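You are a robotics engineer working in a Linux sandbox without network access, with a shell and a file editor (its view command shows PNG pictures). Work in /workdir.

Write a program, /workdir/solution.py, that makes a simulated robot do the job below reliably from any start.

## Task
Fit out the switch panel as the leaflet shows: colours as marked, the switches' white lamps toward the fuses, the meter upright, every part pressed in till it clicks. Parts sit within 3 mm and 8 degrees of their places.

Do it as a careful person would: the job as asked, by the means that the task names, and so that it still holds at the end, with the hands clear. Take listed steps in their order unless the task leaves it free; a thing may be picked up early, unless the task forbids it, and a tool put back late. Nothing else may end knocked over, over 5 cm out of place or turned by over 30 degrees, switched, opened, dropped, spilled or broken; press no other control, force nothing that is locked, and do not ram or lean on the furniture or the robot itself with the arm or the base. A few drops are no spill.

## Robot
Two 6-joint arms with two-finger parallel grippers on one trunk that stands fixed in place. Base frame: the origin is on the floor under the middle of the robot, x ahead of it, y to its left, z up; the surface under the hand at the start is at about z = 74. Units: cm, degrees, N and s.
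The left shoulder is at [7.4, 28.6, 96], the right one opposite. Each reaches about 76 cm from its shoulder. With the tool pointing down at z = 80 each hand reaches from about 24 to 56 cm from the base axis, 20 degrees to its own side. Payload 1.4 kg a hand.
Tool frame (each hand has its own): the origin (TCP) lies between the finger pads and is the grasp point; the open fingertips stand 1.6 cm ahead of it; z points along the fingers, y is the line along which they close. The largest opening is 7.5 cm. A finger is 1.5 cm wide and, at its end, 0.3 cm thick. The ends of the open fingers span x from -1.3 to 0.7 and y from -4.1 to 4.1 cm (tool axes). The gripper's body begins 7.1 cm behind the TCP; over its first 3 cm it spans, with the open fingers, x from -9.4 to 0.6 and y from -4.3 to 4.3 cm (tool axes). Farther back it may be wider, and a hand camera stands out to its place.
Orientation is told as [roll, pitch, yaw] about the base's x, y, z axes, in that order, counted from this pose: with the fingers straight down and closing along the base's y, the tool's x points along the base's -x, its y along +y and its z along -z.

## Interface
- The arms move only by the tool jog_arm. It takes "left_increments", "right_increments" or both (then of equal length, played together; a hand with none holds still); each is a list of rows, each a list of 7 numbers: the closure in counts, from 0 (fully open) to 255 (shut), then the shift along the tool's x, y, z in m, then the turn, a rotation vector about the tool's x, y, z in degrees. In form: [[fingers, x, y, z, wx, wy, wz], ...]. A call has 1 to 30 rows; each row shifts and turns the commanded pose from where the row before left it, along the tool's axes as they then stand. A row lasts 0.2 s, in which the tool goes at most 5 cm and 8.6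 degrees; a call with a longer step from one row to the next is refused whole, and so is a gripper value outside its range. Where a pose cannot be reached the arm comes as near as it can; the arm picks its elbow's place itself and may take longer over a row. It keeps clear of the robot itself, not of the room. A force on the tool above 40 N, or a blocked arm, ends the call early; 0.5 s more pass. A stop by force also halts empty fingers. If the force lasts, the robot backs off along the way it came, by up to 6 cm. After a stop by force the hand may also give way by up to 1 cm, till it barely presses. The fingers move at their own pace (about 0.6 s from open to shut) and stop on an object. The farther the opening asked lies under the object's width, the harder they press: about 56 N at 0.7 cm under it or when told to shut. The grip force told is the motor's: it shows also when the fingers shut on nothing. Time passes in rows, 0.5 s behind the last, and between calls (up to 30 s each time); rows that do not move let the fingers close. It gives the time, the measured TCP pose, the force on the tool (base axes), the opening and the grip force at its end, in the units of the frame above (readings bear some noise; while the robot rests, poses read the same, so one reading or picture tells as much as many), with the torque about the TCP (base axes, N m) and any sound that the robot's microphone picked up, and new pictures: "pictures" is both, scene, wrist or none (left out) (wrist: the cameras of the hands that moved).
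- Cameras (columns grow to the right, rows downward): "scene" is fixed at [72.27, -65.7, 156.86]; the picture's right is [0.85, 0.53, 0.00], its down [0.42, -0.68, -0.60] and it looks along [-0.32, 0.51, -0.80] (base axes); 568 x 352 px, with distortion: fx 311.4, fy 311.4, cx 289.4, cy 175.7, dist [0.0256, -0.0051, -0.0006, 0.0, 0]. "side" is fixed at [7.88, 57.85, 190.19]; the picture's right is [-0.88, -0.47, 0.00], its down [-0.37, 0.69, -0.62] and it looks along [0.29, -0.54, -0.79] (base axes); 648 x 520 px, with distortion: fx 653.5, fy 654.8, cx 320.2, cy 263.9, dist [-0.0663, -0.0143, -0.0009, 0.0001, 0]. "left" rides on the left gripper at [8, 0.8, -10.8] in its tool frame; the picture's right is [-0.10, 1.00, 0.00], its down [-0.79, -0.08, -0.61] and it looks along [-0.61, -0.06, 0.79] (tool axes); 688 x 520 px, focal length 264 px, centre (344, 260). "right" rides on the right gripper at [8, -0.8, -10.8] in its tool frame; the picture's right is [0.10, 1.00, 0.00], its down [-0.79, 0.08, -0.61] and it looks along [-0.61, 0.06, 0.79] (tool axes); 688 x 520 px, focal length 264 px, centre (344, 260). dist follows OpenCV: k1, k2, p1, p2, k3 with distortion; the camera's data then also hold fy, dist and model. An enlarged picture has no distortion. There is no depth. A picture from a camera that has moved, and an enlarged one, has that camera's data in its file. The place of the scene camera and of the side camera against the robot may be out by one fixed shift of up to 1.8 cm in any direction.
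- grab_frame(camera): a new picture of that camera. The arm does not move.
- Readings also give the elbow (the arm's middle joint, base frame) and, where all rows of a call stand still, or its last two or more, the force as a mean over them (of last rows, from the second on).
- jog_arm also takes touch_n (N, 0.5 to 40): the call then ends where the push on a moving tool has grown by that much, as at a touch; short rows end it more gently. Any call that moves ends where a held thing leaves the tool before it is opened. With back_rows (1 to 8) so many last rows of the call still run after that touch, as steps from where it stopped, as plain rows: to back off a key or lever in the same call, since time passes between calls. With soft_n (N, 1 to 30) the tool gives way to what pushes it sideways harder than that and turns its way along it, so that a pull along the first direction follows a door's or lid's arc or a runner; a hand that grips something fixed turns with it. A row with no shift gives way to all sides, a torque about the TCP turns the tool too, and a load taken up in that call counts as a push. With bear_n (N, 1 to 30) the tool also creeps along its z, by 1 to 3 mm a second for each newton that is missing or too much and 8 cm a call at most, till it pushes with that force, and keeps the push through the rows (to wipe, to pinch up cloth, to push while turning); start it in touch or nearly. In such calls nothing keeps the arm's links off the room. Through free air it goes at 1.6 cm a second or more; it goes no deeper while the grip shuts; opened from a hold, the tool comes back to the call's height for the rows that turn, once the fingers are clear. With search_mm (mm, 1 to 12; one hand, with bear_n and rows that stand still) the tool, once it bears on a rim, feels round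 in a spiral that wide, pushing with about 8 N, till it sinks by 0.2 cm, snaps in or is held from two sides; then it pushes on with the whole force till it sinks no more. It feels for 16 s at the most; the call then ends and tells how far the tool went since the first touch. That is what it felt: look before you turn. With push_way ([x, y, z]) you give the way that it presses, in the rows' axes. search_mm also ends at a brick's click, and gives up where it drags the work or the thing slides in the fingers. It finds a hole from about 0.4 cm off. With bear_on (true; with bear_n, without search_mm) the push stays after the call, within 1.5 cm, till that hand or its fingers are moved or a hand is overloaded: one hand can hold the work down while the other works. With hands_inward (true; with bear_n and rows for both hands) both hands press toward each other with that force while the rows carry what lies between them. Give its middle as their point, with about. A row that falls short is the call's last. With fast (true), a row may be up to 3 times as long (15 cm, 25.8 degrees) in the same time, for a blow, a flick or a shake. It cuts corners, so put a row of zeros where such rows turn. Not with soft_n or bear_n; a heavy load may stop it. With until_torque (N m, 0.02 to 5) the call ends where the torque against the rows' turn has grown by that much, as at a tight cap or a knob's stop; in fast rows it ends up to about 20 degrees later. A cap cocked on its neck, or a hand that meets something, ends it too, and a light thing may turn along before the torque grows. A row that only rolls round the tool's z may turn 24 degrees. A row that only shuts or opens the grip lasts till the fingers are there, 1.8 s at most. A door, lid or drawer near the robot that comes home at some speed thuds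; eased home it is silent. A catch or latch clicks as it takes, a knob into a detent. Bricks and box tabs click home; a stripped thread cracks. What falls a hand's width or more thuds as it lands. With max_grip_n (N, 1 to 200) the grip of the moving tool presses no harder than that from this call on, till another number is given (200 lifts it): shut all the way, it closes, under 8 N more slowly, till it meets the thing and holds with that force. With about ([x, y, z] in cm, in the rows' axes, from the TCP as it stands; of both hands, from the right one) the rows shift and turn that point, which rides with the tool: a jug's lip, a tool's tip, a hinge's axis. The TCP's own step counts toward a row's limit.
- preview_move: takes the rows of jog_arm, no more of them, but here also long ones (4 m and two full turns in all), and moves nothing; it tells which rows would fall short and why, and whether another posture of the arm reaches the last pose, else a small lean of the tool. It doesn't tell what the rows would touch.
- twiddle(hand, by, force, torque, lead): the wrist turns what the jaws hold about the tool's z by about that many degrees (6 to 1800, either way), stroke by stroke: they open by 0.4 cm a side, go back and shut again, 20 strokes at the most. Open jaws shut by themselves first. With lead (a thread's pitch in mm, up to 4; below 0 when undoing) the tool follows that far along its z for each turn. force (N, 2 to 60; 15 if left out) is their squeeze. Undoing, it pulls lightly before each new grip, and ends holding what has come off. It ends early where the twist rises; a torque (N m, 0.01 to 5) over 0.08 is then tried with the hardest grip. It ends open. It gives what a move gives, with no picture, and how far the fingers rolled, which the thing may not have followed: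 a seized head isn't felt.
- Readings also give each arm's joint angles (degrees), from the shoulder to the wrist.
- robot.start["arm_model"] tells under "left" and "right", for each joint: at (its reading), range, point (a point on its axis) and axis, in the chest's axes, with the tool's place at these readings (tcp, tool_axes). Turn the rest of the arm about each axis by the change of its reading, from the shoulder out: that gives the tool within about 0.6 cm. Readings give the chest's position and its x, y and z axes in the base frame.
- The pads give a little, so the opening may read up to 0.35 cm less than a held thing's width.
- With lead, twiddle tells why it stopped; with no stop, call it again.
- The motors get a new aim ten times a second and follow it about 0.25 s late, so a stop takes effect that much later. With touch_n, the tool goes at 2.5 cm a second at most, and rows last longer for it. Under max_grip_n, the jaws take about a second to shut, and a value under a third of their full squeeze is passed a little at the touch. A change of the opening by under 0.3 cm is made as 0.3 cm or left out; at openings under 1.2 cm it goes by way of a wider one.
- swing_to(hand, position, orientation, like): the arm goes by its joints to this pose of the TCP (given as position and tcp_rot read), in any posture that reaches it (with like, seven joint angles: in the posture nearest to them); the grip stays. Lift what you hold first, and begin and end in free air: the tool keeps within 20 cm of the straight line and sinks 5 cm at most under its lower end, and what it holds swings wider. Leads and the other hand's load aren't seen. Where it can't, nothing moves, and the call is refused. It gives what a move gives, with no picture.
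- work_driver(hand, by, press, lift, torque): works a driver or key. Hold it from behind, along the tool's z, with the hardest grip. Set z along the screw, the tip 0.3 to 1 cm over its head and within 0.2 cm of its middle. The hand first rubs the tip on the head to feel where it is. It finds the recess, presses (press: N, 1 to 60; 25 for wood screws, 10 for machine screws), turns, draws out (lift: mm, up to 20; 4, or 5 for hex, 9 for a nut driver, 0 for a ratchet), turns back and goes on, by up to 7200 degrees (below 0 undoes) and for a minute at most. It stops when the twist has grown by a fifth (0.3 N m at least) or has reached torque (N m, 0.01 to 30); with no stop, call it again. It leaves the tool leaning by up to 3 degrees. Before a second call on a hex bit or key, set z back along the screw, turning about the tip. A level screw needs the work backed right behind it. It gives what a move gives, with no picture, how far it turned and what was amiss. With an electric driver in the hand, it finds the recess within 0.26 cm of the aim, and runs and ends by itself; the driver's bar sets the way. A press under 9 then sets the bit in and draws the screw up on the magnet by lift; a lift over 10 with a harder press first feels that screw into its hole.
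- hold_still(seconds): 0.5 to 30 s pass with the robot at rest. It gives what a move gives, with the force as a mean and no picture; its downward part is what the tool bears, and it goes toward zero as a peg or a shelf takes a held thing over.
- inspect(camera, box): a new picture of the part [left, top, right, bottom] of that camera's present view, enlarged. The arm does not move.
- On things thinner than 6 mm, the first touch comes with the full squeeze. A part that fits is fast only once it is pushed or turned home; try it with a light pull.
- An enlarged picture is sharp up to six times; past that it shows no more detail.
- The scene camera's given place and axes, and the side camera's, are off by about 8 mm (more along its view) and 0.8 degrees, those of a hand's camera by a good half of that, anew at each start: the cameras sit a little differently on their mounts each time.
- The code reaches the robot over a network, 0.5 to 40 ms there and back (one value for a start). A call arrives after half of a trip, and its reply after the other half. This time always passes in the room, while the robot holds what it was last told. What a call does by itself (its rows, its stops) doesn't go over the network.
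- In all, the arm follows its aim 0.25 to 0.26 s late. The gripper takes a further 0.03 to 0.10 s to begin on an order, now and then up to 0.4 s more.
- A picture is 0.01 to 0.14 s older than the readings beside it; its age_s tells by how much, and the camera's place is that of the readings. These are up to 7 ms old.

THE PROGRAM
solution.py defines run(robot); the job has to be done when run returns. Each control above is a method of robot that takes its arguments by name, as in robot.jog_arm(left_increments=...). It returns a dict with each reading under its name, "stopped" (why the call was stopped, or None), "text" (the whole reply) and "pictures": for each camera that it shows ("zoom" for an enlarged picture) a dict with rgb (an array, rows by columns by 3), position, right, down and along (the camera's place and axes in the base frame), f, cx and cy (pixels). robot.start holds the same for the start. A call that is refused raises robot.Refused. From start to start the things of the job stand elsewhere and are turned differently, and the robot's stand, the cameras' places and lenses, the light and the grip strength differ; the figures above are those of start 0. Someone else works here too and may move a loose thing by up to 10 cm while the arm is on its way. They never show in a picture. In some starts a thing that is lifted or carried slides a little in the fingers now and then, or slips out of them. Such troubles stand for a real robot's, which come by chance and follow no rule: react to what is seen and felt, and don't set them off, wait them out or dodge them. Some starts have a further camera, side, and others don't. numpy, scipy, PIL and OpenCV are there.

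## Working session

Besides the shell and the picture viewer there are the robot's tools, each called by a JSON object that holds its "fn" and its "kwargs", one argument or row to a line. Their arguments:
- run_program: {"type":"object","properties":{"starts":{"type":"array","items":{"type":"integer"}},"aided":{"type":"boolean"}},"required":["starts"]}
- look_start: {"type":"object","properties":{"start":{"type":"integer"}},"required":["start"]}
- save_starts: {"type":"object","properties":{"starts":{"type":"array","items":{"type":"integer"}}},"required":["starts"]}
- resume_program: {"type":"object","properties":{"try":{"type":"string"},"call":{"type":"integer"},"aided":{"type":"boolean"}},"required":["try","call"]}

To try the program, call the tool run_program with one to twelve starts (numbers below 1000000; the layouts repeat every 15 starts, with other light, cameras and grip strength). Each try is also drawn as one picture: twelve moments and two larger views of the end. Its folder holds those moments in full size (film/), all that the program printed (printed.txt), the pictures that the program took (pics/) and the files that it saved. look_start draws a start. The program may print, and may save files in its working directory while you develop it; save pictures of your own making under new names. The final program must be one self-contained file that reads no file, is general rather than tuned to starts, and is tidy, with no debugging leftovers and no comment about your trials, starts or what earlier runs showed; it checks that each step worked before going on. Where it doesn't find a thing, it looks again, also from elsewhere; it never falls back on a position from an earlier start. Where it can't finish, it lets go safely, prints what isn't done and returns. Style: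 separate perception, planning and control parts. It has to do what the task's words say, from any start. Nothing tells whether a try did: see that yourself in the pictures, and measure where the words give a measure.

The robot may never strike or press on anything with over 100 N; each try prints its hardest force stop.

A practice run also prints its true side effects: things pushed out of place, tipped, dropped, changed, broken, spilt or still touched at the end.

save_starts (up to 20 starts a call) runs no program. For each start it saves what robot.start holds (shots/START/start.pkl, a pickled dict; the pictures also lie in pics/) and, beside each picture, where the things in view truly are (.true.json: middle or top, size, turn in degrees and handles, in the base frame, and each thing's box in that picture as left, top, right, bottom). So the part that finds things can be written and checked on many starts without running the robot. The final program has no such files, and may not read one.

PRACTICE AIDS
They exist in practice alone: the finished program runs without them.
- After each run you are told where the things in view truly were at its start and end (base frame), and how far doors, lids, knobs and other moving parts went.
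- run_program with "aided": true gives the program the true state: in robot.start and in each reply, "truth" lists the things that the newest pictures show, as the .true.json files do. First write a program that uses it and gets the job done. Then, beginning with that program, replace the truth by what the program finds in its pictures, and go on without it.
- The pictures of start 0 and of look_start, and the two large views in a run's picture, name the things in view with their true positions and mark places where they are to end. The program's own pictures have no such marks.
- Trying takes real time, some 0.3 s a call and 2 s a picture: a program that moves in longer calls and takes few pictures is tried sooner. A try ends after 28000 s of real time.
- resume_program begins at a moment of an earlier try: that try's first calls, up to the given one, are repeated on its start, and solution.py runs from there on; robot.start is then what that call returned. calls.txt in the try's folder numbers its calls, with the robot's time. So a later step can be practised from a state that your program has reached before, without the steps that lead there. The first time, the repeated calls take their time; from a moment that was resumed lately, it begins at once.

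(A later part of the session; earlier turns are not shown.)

{"fn": "run_program", "kwargs": {
  "starts": [40,41,42,43,44,45,46,47,48,49,50,51],
  "aided": false
}}

```text
start 40: the program ran to its end; ended at 2437 s after 959 calls; force stops 0; side effects: none; picture: runs/031_start40/film.png
truly, at the start (base frame, cm): yellow panel switch middle [46.9, 4.5, 75.2], turned -31.0 degrees; orange panel fuse middle [76.6, -38.5, 74.2], turned 4.0 degrees; blue panel switch middle [64.0, -16.1, 75.2], turned -42.0 degrees; red panel fuse middle [67.9, -40.9, 74.2], turned -119.0 degrees; green panel switch middle [63.7, -9.0, 75.2], turned -31.0 degrees; blue panel fuse middle [61.5, -23.7, 74.2], turned -165.0 degrees; red panel switch middle [40.8, 21.1, 75.2], turned 117.0 degrees; yellow panel fuse middle [32.7, -24.4, 74.2], turned -83.0 degrees; volt meter middle [41.6, -52.4, 75.4], turned 156.0 degrees; round power outlet middle [42.6, -59.4, 75.5], turned 20.0 degrees; master key middle [44.0, -39.3, 74.9], turned -36.0 degrees; fuse cover middle [65.5, 15.0, 75.2], turned -163.0 degrees; switch panel middle [48.5, -15.0, 76.4], turned -90.0 degrees; fuse block middle [57.5, -41.2, 74.8], turned -90.0 degrees
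truly, at the end (base frame, cm): yellow panel switch middle [46.4, -4.5, 77.6], turned -90.0 degrees; orange panel fuse middle [52.4, -4.5, 78.8], turned 90.0 degrees; blue panel switch middle [46.4, -8.5, 77.6], turned -90.0 degrees; red panel fuse middle [52.4, -8.5, 78.8], turned 91.0 degrees; green panel switch middle [46.4, -12.5, 77.6], turned -90.0 degrees; blue panel fuse middle [52.4, -12.5, 78.8], turned 91.0 degrees; red panel switch middle [46.4, -16.5, 77.5], turned -90.0 degrees; yellow panel fuse middle [52.4, -16.5, 78.8], turned 90.0 degrees; volt meter middle [52.0, -23.8, 77.4], turned -90.0 degrees; round power outlet middle [46.5, -25.6, 77.3], turned 142.0 degrees; master key middle [46.5, -20.8, 78.1], turned 90.0 degrees; fuse cover middle [52.4, -10.5, 79.0], turned 90.0 degrees

start 41: the program ran to its end; ended at 2159 s after 847 calls; force stops 0; side effects: none; picture: runs/031_start41/film.png
truly, at the start (base frame, cm): yellow panel switch middle [65.1, -8.1, 75.2], turned 52.0 degrees; orange panel fuse middle [53.1, -47.9, 74.2], turned -72.0 degrees; blue panel switch middle [33.8, 3.8, 75.2], turned -166.0 degrees; red panel fuse middle [61.0, -20.4, 74.2], turned -88.0 degrees; green panel switch middle [36.9, 12.2, 75.2], turned 119.0 degrees; blue panel fuse middle [32.7, -25.5, 74.2], turned 134.0 degrees; red panel switch middle [30.1, 18.6, 75.2], turned -164.0 degrees; yellow panel fuse middle [62.3, -33.4, 74.2], turned -48.0 degrees; volt meter middle [48.5, -39.8, 75.4], turned -95.0 degrees; round power outlet middle [46.0, -30.2, 75.5], turned 144.0 degrees; master key middle [41.0, -40.3, 74.9], turned -13.0 degrees; fuse cover middle [64.5, 9.4, 75.2], turned 179.0 degrees; switch panel middle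 [48.5, -10.0, 76.4], turned -90.0 degrees; fuse block middle [57.5, -36.2, 74.8], turned -90.0 degrees
truly, at the end (base frame, cm): yellow panel switch middle [46.5, 0.4, 77.6], turned -91.0 degrees; orange panel fuse middle [52.5, 0.4, 78.8], turned 90.0 degrees; blue panel switch middle [46.5, -3.6, 77.6], turned -90.0 degrees; red panel fuse middle [52.5, -3.6, 78.8], turned 90.0 degrees; green panel switch middle [46.5, -7.6, 77.6], turned -90.0 degrees; blue panel fuse middle [52.5, -7.6, 78.8], turned 90.0 degrees; red panel switch middle [46.5, -11.6, 77.6], turned -90.0 degrees; yellow panel fuse middle [52.5, -11.6, 78.8], turned 90.0 degrees; volt meter middle [52.0, -18.9, 77.4], turned -90.0 degrees; round power outlet middle [46.4, -20.7, 77.3], turned 46.0 degrees; master key middle [46.5, -15.9, 78.1], turned 89.0 degrees; fuse cover middle [52.5, -5.6, 79.0], turned 90.0 degrees

start 42: the program ran to its end; ended at 2955 s after 1134 calls; force stops 0; side effects: none; picture: runs/031_start42/film.png
truly, at the start (base frame, cm): yellow panel switch middle [45.0, 35.9, 75.2], turned -96.0 degrees; orange panel fuse middle [75.1, -23.1, 74.2], turned -43.0 degrees; blue panel switch middle [34.2, 9.4, 75.2], turned -107.0 degrees; red panel fuse middle [46.3, -21.5, 74.2], turned -130.0 degrees; green panel switch middle [38.1, 18.5, 75.2], turned 63.0 degrees; blue panel fuse middle [42.3, -33.2, 74.2], turned -174.0 degrees; red panel switch middle [60.8, 8.7, 75.2], turned 68.0 degrees; yellow panel fuse middle [50.8, -35.9, 74.2], turned 122.0 degrees; volt meter middle [64.3, -0.2, 75.4], turned 28.0 degrees; round power outlet middle [32.1, -17.8, 75.5], turned 0.0 degrees; master key middle [59.0, -7.1, 74.9], turned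 -152.0 degrees; fuse cover middle [57.2, 24.5, 75.2], turned -18.0 degrees; switch panel middle [48.5, 0.0, 76.4], turned -90.0 degrees; fuse block middle [57.5, -26.2, 74.8], turned -90.0 degrees
truly, at the end (base frame, cm): yellow panel switch middle [46.4, 10.5, 77.6], turned -90.0 degrees; orange panel fuse middle [52.4, 10.5, 78.8], turned 90.0 degrees; blue panel switch middle [46.4, 6.5, 77.6], turned -90.0 degrees; red panel fuse middle [52.4, 6.5, 78.8], turned 91.0 degrees; green panel switch middle [46.4, 2.5, 77.6], turned -90.0 degrees; blue panel fuse middle [52.4, 2.5, 78.8], turned 90.0 degrees; red panel switch middle [46.4, -1.5, 77.6], turned -90.0 degrees; yellow panel fuse middle [52.4, -1.5, 78.8], turned 90.0 degrees; volt meter middle [52.0, -8.8, 77.4], turned -90.0 degrees; round power outlet middle [46.4, -10.6, 77.3], turned -8.0 degrees; master key middle [46.5, -5.8, 78.1], turned 90.0 degrees; fuse cover middle [52.4, 4.5, 79.0], turned -90.0 degrees

start 43: the program ran to its end; ended at 2519 s after 999 calls; force stops 2, the hardest at 40 N; side effects: none; picture: runs/031_start43/film.png
truly, at the start (base frame, cm): yellow panel switch middle [46.2, 20.7, 75.2], turned 172.0 degrees; orange panel fuse middle [64.3, -19.3, 74.2], turned -146.0 degrees; blue panel switch middle [49.2, 9.7, 75.2], turned -74.0 degrees; red panel fuse middle [50.9, -36.6, 74.2], turned -62.0 degrees; green panel switch middle [30.6, 12.0, 75.2], turned -176.0 degrees; blue panel fuse middle [42.3, -43.1, 74.2], turned 177.0 degrees; red panel switch middle [62.3, 15.4, 75.2], turned -119.0 degrees; yellow panel fuse middle [63.1, -28.9, 74.2], turned 122.0 degrees; volt meter middle [35.4, -31.9, 75.4], turned 32.0 degrees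; round power outlet middle [42.7, -33.3, 75.5], turned -142.0 degrees; master key middle [66.9, -44.1, 74.9], turned 168.0 degrees; fuse cover middle [63.7, 8.3, 75.2], turned -179.0 degrees; switch panel middle [48.5, -15.0, 76.4], turned -90.0 degrees; fuse block middle [57.5, -41.2, 74.8], turned -90.0 degrees
truly, at the end (base frame, cm): yellow panel switch middle [46.4, -4.5, 77.6], turned -91.0 degrees; orange panel fuse middle [52.4, -4.5, 78.8], turned 90.0 degrees; blue panel switch middle [46.4, -8.5, 77.6], turned -90.0 degrees; red panel fuse middle [52.4, -8.5, 78.8], turned 89.0 degrees; green panel switch middle [46.4, -12.5, 77.5], turned -90.0 degrees; blue panel fuse middle [52.4, -12.5, 78.8], turned 89.0 degrees; red panel switch middle [46.4, -16.5, 77.5], turned -90.0 degrees; yellow panel fuse middle [52.4, -16.5, 78.7], turned 91.0 degrees; volt meter middle [52.0, -23.8, 77.4], turned -90.0 degrees; round power outlet middle [46.4, -25.6, 77.3], turned 127.0 degrees; master key middle [46.5, -20.8, 78.1], turned 90.0 degrees; fuse cover middle [52.4, -10.5, 79.0], turned -90.0 degrees

start 44: the program ran to its end; ended at 2660 s after 1072 calls; force stops 1, the hardest at 40 N; side effects: none; picture: runs/031_start44/film.png
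truly, at the start (base frame, cm): yellow panel switch middle [50.6, 16.7, 75.2], turned 16.0 degrees; orange panel fuse middle [37.1, -15.8, 74.2], turned 108.0 degrees; blue panel switch middle [40.4, 12.6, 75.2], turned 5.0 degrees; red panel fuse middle [60.6, -9.2, 74.2], turned -150.0 degrees; green panel switch middle [60.5, 7.4, 75.2], turned -120.0 degrees; blue panel fuse middle [40.5, -25.5, 74.2], turned -73.0 degrees; red panel switch middle [42.3, 35.9, 75.2], turned 64.0 degrees; yellow panel fuse middle [66.6, -41.7, 74.2], turned -54.0 degrees; volt meter middle [65.3, -35.3, 75.4], turned -130.0 degrees; round power outlet middle [33.4, -23.6, 75.5], turned -89.0 degrees; master key middle [28.3, -34.8, 74.9], turned -25.0 degrees; fuse cover middle [74.2, 18.5, 75.2], turned 134.0 degrees; switch panel middle [48.5, -5.0, 76.4], turned -90.0 degrees; fuse block middle [57.5, -31.2, 74.8], turned -90.0 degrees
truly, at the end (base frame, cm): yellow panel switch middle [46.5, 5.4, 77.6], turned -90.0 degrees; orange panel fuse middle [52.5, 5.4, 78.8], turned 90.0 degrees; blue panel switch middle [46.5, 1.4, 77.5], turned -90.0 degrees; red panel fuse middle [52.5, 1.4, 78.8], turned 89.0 degrees; green panel switch middle [46.5, -2.5, 77.6], turned -90.0 degrees; blue panel fuse middle [52.5, -2.6, 78.8], turned 90.0 degrees; red panel switch middle [46.5, -6.5, 77.6], turned -90.0 degrees; yellow panel fuse middle [52.5, -6.6, 78.8], turned 89.0 degrees; volt meter middle [52.0, -13.9, 77.4], turned -90.0 degrees; round power outlet middle [46.4, -15.7, 77.3], turned 178.0 degrees; master key middle [46.5, -10.9, 78.1], turned 90.0 degrees; fuse cover middle [52.5, -0.6, 79.0], turned 90.0 degrees

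start 45: the program ran to its end; ended at 2262 s after 899 calls; force stops 0; side effects: none; picture: runs/031_start45/film.png
truly, at the start (base frame, cm): yellow panel switch middle [40.3, 19.5, 75.2], turned -166.0 degrees; orange panel fuse middle [60.8, -14.7, 74.2], turned 112.0 degrees; blue panel switch middle [34.3, -2.0, 75.2], turned 66.0 degrees; red panel fuse middle [66.6, -45.4, 74.2], turned 127.0 degrees; green panel switch middle [49.9, 25.4, 75.2], turned 95.0 degrees; blue panel fuse middle [47.5, -31.6, 74.2], turned 180.0 degrees; red panel switch middle [63.3, 0.7, 75.2], turned -47.0 degrees; yellow panel fuse middle [29.2, -27.2, 74.2], turned -131.0 degrees; volt meter middle [36.2, -38.8, 75.4], turned 109.0 degrees; round power outlet middle [46.8, -46.1, 75.5], turned -113.0 degrees; master key middle [53.5, -32.0, 74.9], turned -1.0 degrees; fuse cover middle [65.6, 18.2, 75.2], turned -97.0 degrees; switch panel middle [48.5, -10.0, 76.4], turned -90.0 degrees; fuse block middle [57.5, -36.2, 74.8], turned -90.0 degrees
truly, at the end (base frame, cm): yellow panel switch middle [46.5, 0.5, 77.6], turned -90.0 degrees; orange panel fuse middle [52.5, 0.5, 78.9], turned 90.0 degrees; blue panel switch middle [46.5, -3.5, 77.6], turned -90.0 degrees; red panel fuse middle [52.5, -3.5, 78.8], turned 90.0 degrees; green panel switch middle [46.5, -7.5, 77.6], turned -90.0 degrees; blue panel fuse middle [52.5, -7.5, 78.8], turned 90.0 degrees; red panel switch middle [46.5, -11.5, 77.6], turned -90.0 degrees; yellow panel fuse middle [52.5, -11.5, 78.8], turned 90.0 degrees; volt meter middle [52.1, -18.8, 77.4], turned -90.0 degrees; round power outlet middle [46.5, -20.6, 77.3], turned -78.0 degrees; master key middle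 [46.5, -15.8, 78.1], turned 90.0 degrees; fuse cover middle [52.5, -5.5, 79.0], turned -90.0 degrees

start 46: the program ran to its end; ended at 2342 s after 958 calls; force stops 0; side effects: none; picture: runs/031_start46/film.png
truly, at the start (base frame, cm): yellow panel switch middle [47.5, 15.1, 75.2], turned 51.0 degrees; orange panel fuse middle [36.5, -11.0, 74.2], turned 10.0 degrees; blue panel switch middle [37.4, 2.5, 75.2], turned 81.0 degrees; red panel fuse middle [64.9, -16.9, 74.2], turned -58.0 degrees; green panel switch middle [42.1, 24.2, 75.2], turned -38.0 degrees; blue panel fuse middle [45.9, -32.1, 74.2], turned -36.0 degrees; red panel switch middle [29.5, 6.5, 75.2], turned -37.0 degrees; yellow panel fuse middle [66.7, -36.5, 74.2], turned 110.0 degrees; volt meter middle [42.1, -47.9, 75.4], turned 43.0 degrees; round power outlet middle [48.9, -38.5, 75.5], turned -109.0 degrees; master key middle [37.9, -27.4, 74.9], turned -133.0 degrees; fuse cover middle [62.8, 5.5, 75.2], turned -110.0 degrees; switch panel middle [48.5, -10.0, 76.4], turned -90.0 degrees; fuse block middle [57.5, -36.2, 74.8], turned -90.0 degrees
truly, at the end (base frame, cm): yellow panel switch middle [45.7, 0.5, 77.5], turned -88.0 degrees; orange panel fuse middle [51.7, 0.7, 78.8], turned 92.0 degrees; blue panel switch middle [45.9, -3.5, 77.5], turned -88.0 degrees; red panel fuse middle [51.9, -3.3, 78.8], turned 92.0 degrees; green panel switch middle [46.0, -7.5, 77.6], turned -88.0 degrees; blue panel fuse middle [52.0, -7.3, 78.8], turned 92.0 degrees; red panel switch middle [46.1, -11.5, 77.5], turned -88.0 degrees; yellow panel fuse middle [52.1, -11.3, 78.8], turned 92.0 degrees; volt meter middle [52.0, -18.6, 77.4], turned -88.0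 degrees; round power outlet middle [46.5, -20.6, 77.3], turned 0.0 degrees; master key middle [46.3, -15.8, 78.2], turned 92.0 degrees; fuse cover middle [51.9, -5.3, 79.0], turned -88.0 degrees

start 47: the program ran to its end; ended at 2277 s after 890 calls; force stops 0; side effects: none; picture: runs/031_start47/film.png
truly, at the start (base frame, cm): yellow panel switch middle [56.7, 5.5, 75.2], turned -40.0 degrees; orange panel fuse middle [48.7, -61.4, 74.2], turned -22.0 degrees; blue panel switch middle [48.2, 4.8, 75.2], turned 83.0 degrees; red panel fuse middle [28.9, -30.5, 74.2], turned 55.0 degrees; green panel switch middle [65.3, -11.8, 75.2], turned 14.0 degrees; blue panel fuse middle [67.0, -17.6, 74.2], turned -96.0 degrees; red panel switch middle [55.2, 18.1, 75.2], turned -148.0 degrees; yellow panel fuse middle [34.0, -41.6, 74.2], turned 137.0 degrees; volt meter middle [40.0, -56.1, 75.4], turned 45.0 degrees; round power outlet middle [48.5, -38.7, 75.5], turned -19.0 degrees; master key middle [62.1, -25.3, 74.9], turned 123.0 degrees; fuse cover middle [63.2, 0.7, 75.2], turned -98.0 degrees; switch panel middle [48.5, -15.0, 76.4], turned -90.0 degrees
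truly, at the end (base frame, cm): yellow panel switch middle [46.4, -4.6, 77.6], turned -91.0 degrees; orange panel fuse middle [52.4, -4.7, 78.8], turned 89.0 degrees; blue panel switch middle [46.4, -8.6, 77.6], turned -91.0 degrees; red panel fuse middle [52.4, -8.7, 78.8], turned 89.0 degrees; green panel switch middle [46.3, -12.6, 77.5], turned -91.0 degrees; blue panel fuse middle [52.3, -12.7, 78.8], turned 89.0 degrees; red panel switch middle [46.2, -16.6, 77.6], turned -91.0 degrees; yellow panel fuse middle [52.2, -16.7, 78.8], turned 90.0 degrees; volt meter middle [51.7, -24.0, 77.4], turned -91.0 degrees; round power outlet middle [46.1, -25.7, 77.3], turned -104.0 degrees; master key middle [46.2, -20.9, 78.1], turned 89.0 degrees; fuse cover middle [52.3, -10.7, 79.0], turned -91.0 degrees

start 48: the program ran to its end; ended at 2324 s after 909 calls; force stops 0; side effects: none; picture: runs/031_start48/film.png
truly, at the start (base frame, cm): yellow panel switch middle [34.9, 12.3, 75.2], turned 144.0 degrees; orange panel fuse middle [69.6, -35.0, 74.2], turned -89.0 degrees; blue panel switch middle [49.2, 17.3, 75.2], turned 105.0 degrees; red panel fuse middle [63.4, -8.9, 74.2], turned 88.0 degrees; green panel switch middle [45.3, 30.1, 75.2], turned -91.0 degrees; blue panel fuse middle [51.3, -38.0, 74.2], turned -151.0 degrees; red panel switch middle [57.1, 16.5, 75.2], turned -46.0 degrees; yellow panel fuse middle [63.9, -32.8, 74.2], turned -15.0 degrees; volt meter middle [44.0, -49.8, 75.4], turned -115.0 degrees; round power outlet middle [40.3, -31.0, 75.5], turned 128.0 degrees; master key middle [65.3, -25.7, 74.9], turned -114.0 degrees; fuse cover middle [62.2, 2.0, 75.2], turned 116.0 degrees; switch panel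 middle [48.5, -10.0, 76.4], turned -90.0 degrees; fuse block middle [57.5, -36.2, 74.8], turned -90.0 degrees
truly, at the end (base frame, cm): yellow panel switch middle [46.5, 0.5, 77.6], turned -90.0 degrees; orange panel fuse middle [52.5, 0.5, 78.8], turned 90.0 degrees; blue panel switch middle [46.5, -3.5, 77.6], turned -90.0 degrees; red panel fuse middle [52.5, -3.5, 78.8], turned 90.0 degrees; green panel switch middle [46.5, -7.5, 77.6], turned -90.0 degrees; blue panel fuse middle [52.5, -7.5, 78.8], turned 90.0 degrees; red panel switch middle [46.5, -11.5, 77.6], turned -90.0 degrees; yellow panel fuse middle [52.5, -11.5, 78.9], turned 91.0 degrees; volt meter middle [52.1, -18.7, 77.4], turned -90.0 degrees; round power outlet middle [46.5, -20.6, 77.3], turned 43.0 degrees; master key middle [46.6, -15.8, 78.1], turned 90.0 degrees; fuse cover middle [52.5, -5.5, 79.0], turned 90.0 degrees

start 49: the program ran to its end; ended at 3056 s after 1217 calls; force stops 0; side effects: none; picture: runs/031_start49/film.png
truly, at the start (base frame, cm): yellow panel switch middle [33.3, 17.5, 75.2], turned -158.0 degrees; orange panel fuse middle [53.8, -33.8, 74.2], turned 161.0 degrees; blue panel switch middle [70.3, 35.8, 75.2], turned -164.0 degrees; red panel fuse middle [51.0, -24.6, 74.2], turned -85.0 degrees; green panel switch middle [56.4, 26.0, 75.2], turned -107.0 degrees; blue panel fuse middle [75.3, -29.1, 74.2], turned -145.0 degrees; red panel switch middle [43.7, 29.0, 75.2], turned 136.0 degrees; yellow panel fuse middle [70.2, -20.5, 74.2], turned 34.0 degrees; volt meter middle [65.4, -1.8, 75.4], turned -130.0 degrees; round power outlet middle [41.1, -2.8, 75.5], turned 147.0 degrees; master key middle [61.8, -39.7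, 74.9], turned -40.0 degrees; fuse cover middle [70.0, 15.7, 75.2], turned 96.0 degrees; switch panel middle [53.5, 5.0, 76.4], turned -90.0 degrees
truly, at the end (base frame, cm): yellow panel switch middle [51.3, 15.5, 77.6], turned -89.0 degrees; orange panel fuse middle [57.3, 15.6, 78.8], turned 90.0 degrees; blue panel switch middle [51.4, 11.5, 77.6], turned -89.0 degrees; red panel fuse middle [57.4, 11.6, 78.9], turned 91.0 degrees; green panel switch middle [51.4, 7.5, 77.5], turned -89.0 degrees; blue panel fuse middle [57.4, 7.6, 78.8], turned 91.0 degrees; red panel switch middle [51.4, 3.5, 77.6], turned -89.0 degrees; yellow panel fuse middle [57.4, 3.6, 78.8], turned 91.0 degrees; volt meter middle [57.1, -3.7, 77.4], turned -89.0 degrees; round power outlet middle [51.5, -5.6, 77.3], turned 146.0 degrees; master key middle [51.5, -0.8, 78.1], turned 90.0 degrees; fuse cover middle [57.4, 9.6, 79.0], turned -89.0 degrees

start 50: the program ran to its end; ended at 2543 s after 1002 calls; force stops 0; side effects: none; picture: runs/031_start50/film.png
truly, at the start (base frame, cm): yellow panel switch middle [36.2, 30.2, 75.2], turned -84.0 degrees; orange panel fuse middle [36.8, -14.9, 74.2], turned 42.0 degrees; blue panel switch middle [47.4, 36.1, 75.2], turned -45.0 degrees; red panel fuse middle [57.1, 13.3, 74.2], turned -82.0 degrees; green panel switch middle [62.1, 24.6, 75.2], turned 60.0 degrees; blue panel fuse middle [35.5, 11.5, 74.2], turned 28.0 degrees; red panel switch middle [62.4, 11.7, 75.2], turned 146.0 degrees; yellow panel fuse middle [77.2, -15.2, 74.2], turned -108.0 degrees; volt meter middle [32.8, -3.5, 75.4], turned -125.0 degrees; round power outlet middle [43.9, -29.1, 75.5], turned -79.0 degrees; master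 key middle [61.4, -1.8, 74.9], turned -55.0 degrees; fuse cover middle [60.5, 44.0, 75.2], turned 119.0 degrees; switch panel middle [48.5, 10.0, 76.4], turned -90.0 degrees; fuse block middle [57.5, -16.2, 74.8], turned -90.0 degrees
truly, at the end (base frame, cm): yellow panel switch middle [46.1, 20.6, 77.5], turned -89.0 degrees; orange panel fuse middle [52.1, 20.7, 78.8], turned 91.0 degrees; blue panel switch middle [46.2, 16.6, 77.5], turned -89.0 degrees; red panel fuse middle [52.2, 16.7, 78.8], turned 90.0 degrees; green panel switch middle [46.2, 12.6, 77.5], turned -89.0 degrees; blue panel fuse middle [52.2, 12.7, 78.8], turned 91.0 degrees; red panel switch middle [46.3, 8.6, 77.6], turned -89.0 degrees; yellow panel fuse middle [52.3, 8.7, 78.7], turned 91.0 degrees; volt meter middle [52.1, 1.4, 77.4], turned -89.0 degrees; round power outlet middle [46.5, -0.5, 77.3], turned -37.0 degrees; master key middle [46.5, 4.2, 78.2], turned 91.0 degrees; fuse cover middle [52.2, 14.7, 79.0], turned 91.0 degrees

start 51: the program ran to its end; ended at 2373 s after 923 calls; force stops 1, the hardest at 40 N; side effects: none; picture: runs/031_start51/film.png
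truly, at the start (base frame, cm): yellow panel switch middle [62.1, 14.5, 75.2], turned 10.0 degrees; orange panel fuse middle [64.2, -14.5, 74.2], turned -45.0 degrees; blue panel switch middle [36.2, 9.5, 75.2], turned 144.0 degrees; red panel fuse middle [37.8, -39.9, 74.2], turned 127.0 degrees; green panel switch middle [63.8, -25.5, 75.2], turned 142.0 degrees; blue panel fuse middle [65.0, -44.1, 74.2], turned 6.0 degrees; red panel switch middle [52.5, 9.7, 75.2], turned -30.0 degrees; yellow panel fuse middle [69.1, -56.1, 74.2], turned -154.0 degrees; volt meter middle [33.0, -26.1, 75.4], turned 143.0 degrees; round power outlet middle [49.1, -52.5, 75.5], turned -15.0 degrees; master key middle [36.5, -46.8, 74.9], turned -25.0 degrees; fuse cover middle [62.2, -1.7, 75.2], turned -102.0 degrees; fuse block middle [57.5, -41.2, 74.8], turned -90.0 degrees; switch panel middle [48.5, -15.0, 76.4], turned -90.0 degrees
truly, at the end (base frame, cm): yellow panel switch middle [46.0, -4.6, 77.6], turned -89.0 degrees; orange panel fuse middle [52.0, -4.5, 78.8], turned 90.0 degrees; blue panel switch middle [46.0, -8.6, 77.6], turned -89.0 degrees; red panel fuse middle [52.0, -8.5, 78.7], turned 91.0 degrees; green panel switch middle [46.1, -12.6, 77.6], turned -89.0 degrees; blue panel fuse middle [52.1, -12.5, 78.8], turned 91.0 degrees; red panel switch middle [46.1, -16.6, 77.7], turned -89.0 degrees; yellow panel fuse middle [52.1, -16.5, 78.8], turned 91.0 degrees; volt meter middle [51.8, -23.9, 77.4], turned -89.0 degrees; round power outlet middle [46.3, -25.7, 77.3], turned 89.0 degrees; master key middle [46.2, -20.9, 78.1], turned 91.0 degrees; fuse cover middle [52.0, -10.5, 79.0], turned -89.0 degrees; fuse block middle [57.5, -41.2, 74.8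], turned -90.0 degrees
```

```bash
cd /workdir && cp -r src src_031 && cp solution.py v/solution_031_spy.py && grep -E "Setback|EXCEPTION|done=False|Not done|CAPPED|viewpoint" runs/031_start*/log.txt | cut -c1-150; echo; grep -c "seen \[" runs/031_start*/log.txt; grep -h -E "thud|left the tool|leaves|slip" runs/031_start*/log.txt | cut -c1-200 | head -30
```

```text
runs/031_start40/log.txt:Setback: the fuse cover is not in the hand
runs/031_start42/log.txt:Setback: the yellow fuse is not to be seen
runs/031_start42/log.txt:Setback: the yellow fuse is not to be seen
runs/031_start42/log.txt:Setback: the yellow fuse is not to be seen
runs/031_start42/log.txt:Setback: a pose is out of reach
runs/031_start42/log.txt:Setback: a pose is out of reach
runs/031_start43/log.txt:Setback: stopped in row 6 (right hand): the held thing left the tool; the commanded pose is now the measured one
runs/031_start43/log.txt:Setback: the fuse cover is not in the hand
runs/031_start43/log.txt:Setback: the yellow switch is not where it was
runs/031_start44/log.txt:Setback: the fingers do not get round the yellow fuse
runs/031_start44/log.txt:Setback: the yellow fuse does not stand in its place
runs/031_start44/log.txt:Setback: the yellow fuse sits badly in the hand
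runs/031_start44/log.txt:Setback: the yellow fuse sits badly in the hand
runs/031_start45/log.txt:Setback: the fuse cover is not where it was
runs/031_start46/log.txt:Setback: the red fuse is not in the hand
runs/031_start46/log.txt:Setback: the fingers do not get round the blue switch
runs/031_start49/log.txt:Setback: the blue fuse is not where it was
runs/031_start49/log.txt:Setback: the jaws do not close on the yellow fuse
runs/031_start49/log.txt:Setback: a pose is out of reach
runs/031_start49/log.txt:Setback: stopped in row 5 (right hand): the held thing left the tool; the commanded pose is now the measured one
runs/031_start49/log.txt:Setback: the volt meter is not in the hand
runs/031_start50/log.txt:Setback: stopped in row 8 (left hand): the held thing left the tool; the commanded pose is now the measured one
runs/031_start50/log.txt:Setback: the fuse cover is not in the hand
runs/031_start50/log.txt:Setback: the fingers do not get round the red switch
runs/031_start51/log.txt:Setback: the fingers do not get round the green switch

runs/031_start40/log.txt:4
runs/031_start41/log.txt:10
runs/031_start42/log.txt:11
runs/031_start43/log.txt:4
runs/031_start44/log.txt:10
runs/031_start45/log.txt:8
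runs/031_start46/log.txt:7
runs/031_start47/log.txt:4
runs/031_start48/log.txt:7
runs/031_start49/log.txt:4
runs/031_start50/log.txt:7
runs/031_start51/log.txt:5
   TEXT ['stopped in row 6 (right hand): the held thing left the tool; the commanded pose is now the measured one']
Setback: stopped in row 6 (right hand): the held thing left the tool; the commanded pose is now the measured one
   TEXT ['stopped in row 5 (right hand): the held thing left the tool; the commanded pose is now the measured one']
Setback: stopped in row 5 (right hand): the held thing left the tool; the commanded pose is now the measured one
   TEXT ['stopped in row 8 (left hand): the held thing left the tool; the commanded pose is now the measured one']
Setback: stopped in row 8 (left hand): the held thing left the tool; the commanded pose is now the measured one
```

View /workdir/runs/031_start46/film.png

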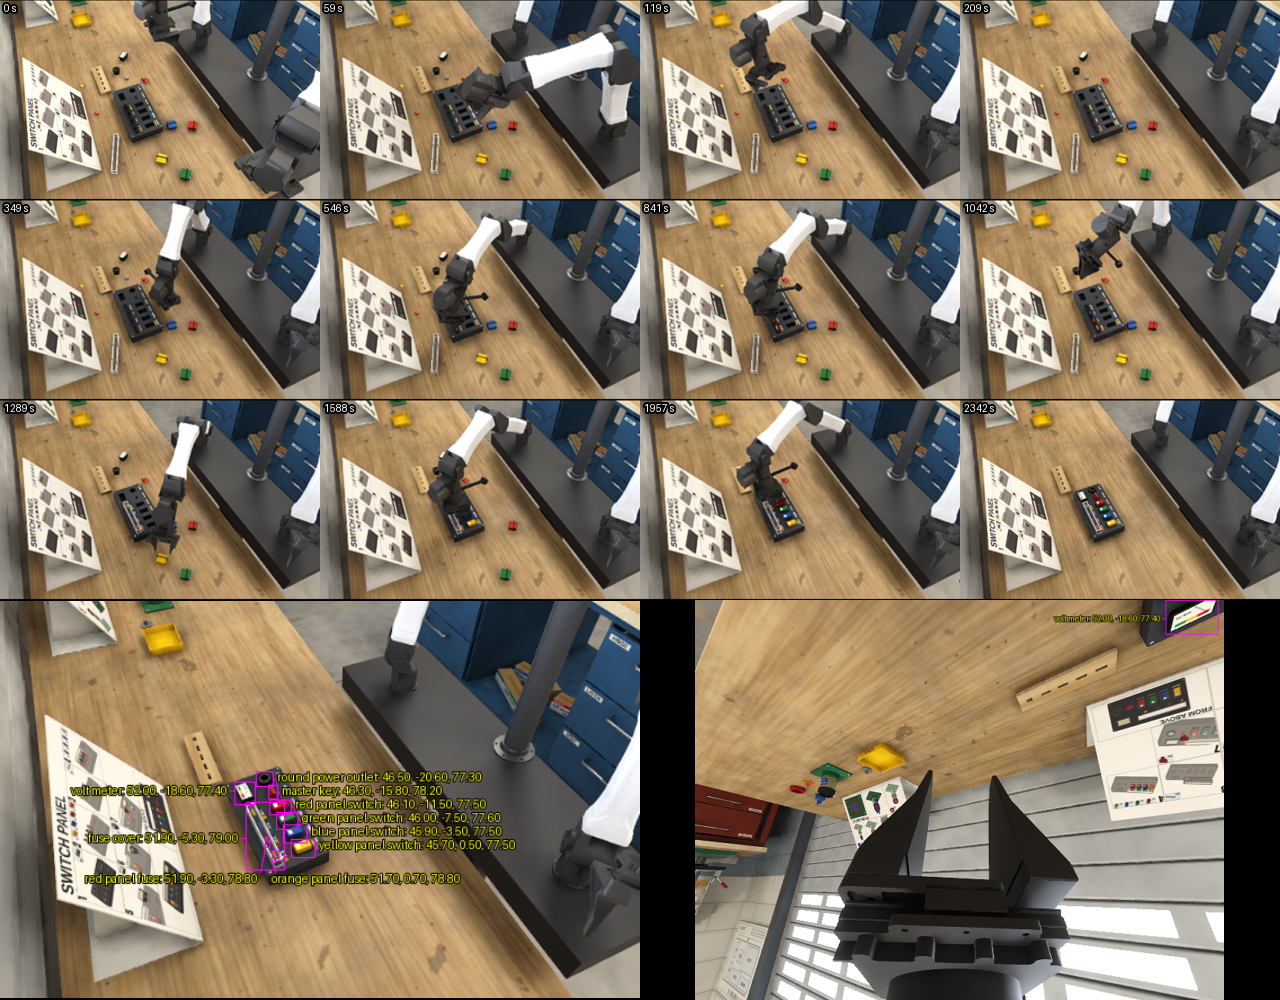

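```bash
cd /workdir && grep -n -E "STEP|Setback|seek|missing|yellow fuse|recog" runs/031_start42/log.txt | cut -c1-170 | head -120
```

```text
1:[0s c0 r0 p1] STEP survey
2:[20s c13 r24 p1] seek_panel 
6:[234s c94 r296 p26] seek 12 ()
7:   f0 recog red switch su0.64 sh0.97 in1.0 [ 0.99 -0.01  0.12 61.27  9.35 74.82] 
8:   f1 recog orange fuse su0.34 sh1.00 in1.0 [ -0.01  -1.    -0.01  75.2  -23.61  74.27] 
9:   f2 recog red fuse su0.65 sh0.95 in1.0 [  0.    -1.    -0.02  46.47 -23.01  74.21] 
10:   f3 recognise none ['fuse cover', 'volt meter'] [ 24.65 -40.46  74.6 ]
11:   f4 recognise none ['fuse cover', 'volt meter'] [ 36.73 -40.75  74.6 ]
12:   f5 recog yellow switch su0.43 sh0.91 in1.0 [-0.99  0.01  0.16 44.91 33.55 74.89] 
13:   f6 recog blue switch su0.75 sh0.99 in1.0 [-0.98  0.06  0.19 33.35  7.36 74.59] 
14:   f7 recog master key su0.76 sh1.00 in0.9 [-0.   -0.94 -0.33 59.44 -9.71 75.45] 
15:   f8 recog blue fuse su0.53 sh1.00 in1.0 [  0.01  -1.    -0.01  41.58 -34.93  74.19] 
16:   f9 recognise none ['green switch'] [66.85 -0.08 74.6 ]
17:   f10 recog fuse cover su0.28 sh0.82 in1.0 [-0.01 -0.    1.   57.18 23.67 74.05] 
18:   f11 recog power outlet su0.66 sh1.00 in1.0 [ -0.    -0.     1.    31.49 -18.37  73.98] 
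19:   f12 recog volt meter su0.47 sh0.98 in0.8 [ 0.    0.    1.   64.03 -1.2  73.87] 
20:   f13 recog green switch su0.73 sh0.88 in1.0 [-0.99 -0.01  0.12 38.58 19.41 74.86] 
21:   f14 recognise none ['yellow fuse'] [ 50.15 -36.87  74.6 ]
22:   f15 recognise none ['yellow fuse'] [ 50.31 -35.51  74.6 ]
23:   f16 recognise none ['yellow fuse'] [ 50.23 -37.59  74.6 ]
24:   -> missing ['yellow fuse']
25:[397s c154 r677 p86] STEP advance orange fuse
30:[477s c168 r756 p91] STEP advance orange fuse
40:[535s c194 r823 p94] STEP advance orange fuse
57:[617s c227 r939 p97] STEP push_home orange fuse
64:[648s c241 r980 p98] STEP advance red fuse
73:[705s c264 r1055 p102] STEP advance red fuse
93:[789s c300 r1178 p105] STEP push_home red fuse
100:[834s c318 r1234 p106] STEP advance blue fuse
116:[923s c354 r1367 p110] STEP push_home blue fuse
123:[963s c371 r1417 p111] STEP advance yellow fuse
124:[963s c371 r1417 p111] seek 1 (None,)
125:   f68 recognise none ['yellow fuse'] [ 50.18 -36.34  74.6 ]
126:   f69 recognise none ['yellow fuse'] [ 50.52 -35.87  74.6 ]
127:   f70 recognise none ['yellow fuse'] [44.81 33.05 74.6 ]
128:   f71 recognise none ['yellow fuse'] [ 50.26 -36.61  74.6 ]
129:   -> missing ['yellow fuse']
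130:Setback: the yellow fuse is not to be seen
131:[1094s c417 r1557 p117] seek_panel 
133:[1101s c419 r1563 p117] STEP advance yellow fuse
134:[1101s c419 r1563 p117] seek 1 (None,)
135:   f73 recognise none ['yellow fuse'] [ 50.   -36.04  74.6 ]
136:   f74 recognise none ['yellow fuse'] [ 49.88 -35.53  74.6 ]
137:   f75 recognise none ['yellow fuse'] [ 50.36 -37.01  74.6 ]
138:   -> missing ['yellow fuse']
139:Setback: the yellow fuse is not to be seen
140:[1238s c465 r1702 p123] seek_panel 
142:[1243s c467 r1708 p123] STEP advance yellow fuse
143:[1243s c467 r1708 p123] seek 1 (None,)
144:   f77 recognise none ['yellow fuse'] [ 50.1 -36.2  74.6]
145:   f78 recognise none ['yellow fuse'] [ 50.6  -35.89  74.6 ]
146:   f79 recognise none ['yellow fuse'] [44.79 33.08 74.6 ]
147:   f80 recognise none ['yellow fuse'] [ 50.2  -36.59  74.6 ]
148:   -> missing ['yellow fuse']
149:Setback: the yellow fuse is not to be seen
150:[1376s c513 r1851 p130] seek_panel 
152:[1383s c515 r1859 p130] STEP advance yellow fuse
153:[1383s c515 r1859 p130] seek 1 (None,)
154:   f82 recognise none ['yellow fuse'] [ 50.02 -35.59  74.6 ]
155:   f83 recognise none ['yellow fuse'] [ 49.87 -35.71  74.6 ]
156:   f84 recog yellow fuse su0.28 sh0.86 in1.0 [ -0.    -1.    -0.01  49.18 -37.22  74.27] 
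157:   -> missing []
158:[1443s c537 r1932 p135] carry yellow fuse turn c2.1 right w1.88 lean0>0 at[ 49.18 -37.22] to[ 37.94 -26.16] tip[0.   0.16 0.95]
159:   f85 track yellow fuse su0.47 sh0.79 in1.0 [-0.48 -0.02  0.21  0.16  0.17 -0.09] 
160:   f86 track yellow fuse su0.33 sh0.82 in1.0 [-0.11  0.29  0.25 -0.    0.1  -0.02] 
161:   f87 held_ yellow fuse su0.31 sh0.97 in0.8 [-0.01 -0.07  0.01  0.02  0.01 -0.01] 
164:   f88 held_ yellow fuse su0.22 sh0.96 in0.8 [-0.06 -0.01  0.01  0.   -0.   -0.  ] 
165:[1496s c559 r2004 p137] STEP advance yellow fuse
166:   f89 track yellow fuse su0.35 sh0.83 in1.0 [-0.13  0.72  0.04 -0.02  0.09 -0.06] 
167:[1496s c560 r2005 p138] carry yellow fuse fit c0.0 right w1.88 lean33>57 at[ 38.  -26.2] to[52.1  -2.33] tip[ 0.   -0.08  1.49]
168:   f90 track yellow fuse su0.75 sh0.72 in1.0 [ 0.16 -0.05  0.03  0.1   0.05  0.03] 
169:   f91 track yellow fuse su0.74 sh0.83 in1.0 [-0.13 -0.3   0.26 -0.05  0.27 -0.01] 
171:   f92 track yellow fuse su0.76 sh0.81 in1.0 [-0.2   0.52  0.18 -0.05  0.06  0.01] 
172:   f93 held_ yellow fuse su0.76 sh0.96 in0.9 [ 0.04 -0.09  0.01  0.02 -0.01 -0.04] 
175:   f94 held_ yellow fuse su-0.69 sh0.65 in0.9 [-0.16 -0.25  0.02  0.05 -0.12  0.01] UNSURE
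185:   -> RESULT yellow fuse done=True proud=0.00 panel[48.   -0.71] -90.4
186:[1567s c591 r2127 p140] STEP advance fuse cover
202:[1690s c633 r2347 p160] STEP push_home fuse cover
209:[1719s c645 r2389 p161] STEP advance yellow switch
219:[1776s c667 r2469 p167] STEP advance yellow switch
231:[1842s c691 r2581 p172] STEP push_home yellow switch
238:[1880s c706 r2636 p173] STEP advance blue switch
249:[1936s c727 r2715 p179] STEP advance blue switch
263:[2007s c755 r2833 p184] STEP push_home blue switch
270:[2035s c767 r2881 p185] STEP advance green switch
280:[2084s c786 r2950 p192] STEP advance green switch
289:[2130s c804 r3011 p198] STEP advance green switch
302:[2192s c829 r3112 p203] STEP push_home green switch
309:[2219s c841 r3150 p204] STEP advance red switch
322:[2278s c866 r3223 p210] STEP advance red switch
332:[2324s c885 r3287 p216] STEP advance red switch
345:[2401s c912 r3413 p222] STEP push_home red switch
352:[2433s c925 r3460 p223] STEP advance volt meter
357:Setback: a pose is out of reach
358:[2453s c932 r3480 p226] seek_panel 
361:[2457s c934 r3488 p229] STEP advance volt meter
366:Setback: a pose is out of reach
367:[2479s c941 r3509 p232] seek_panel 
370:[2484s c943 r3517 p235] STEP advance volt meter
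380:[2535s c963 r3580 p241] STEP advance volt meter
392:[2600s c990 r3660 p246] STEP advance volt meter
405:[2668s c1017 r3754 p250] STEP push_home volt meter
412:[2702s c1031 r3796 p251] STEP advance power outlet
423:[2769s c1056 r3911 p259] STEP push_home power outlet
430:[2807s c1072 r3965 p260] STEP advance master key
441:[2860s c1096 r4033 p264] STEP advance master key
452:[2918s c1119 r4160 p266] STEP push_home master key
459:[2951s c1133 r4220 p268] STEP park
```

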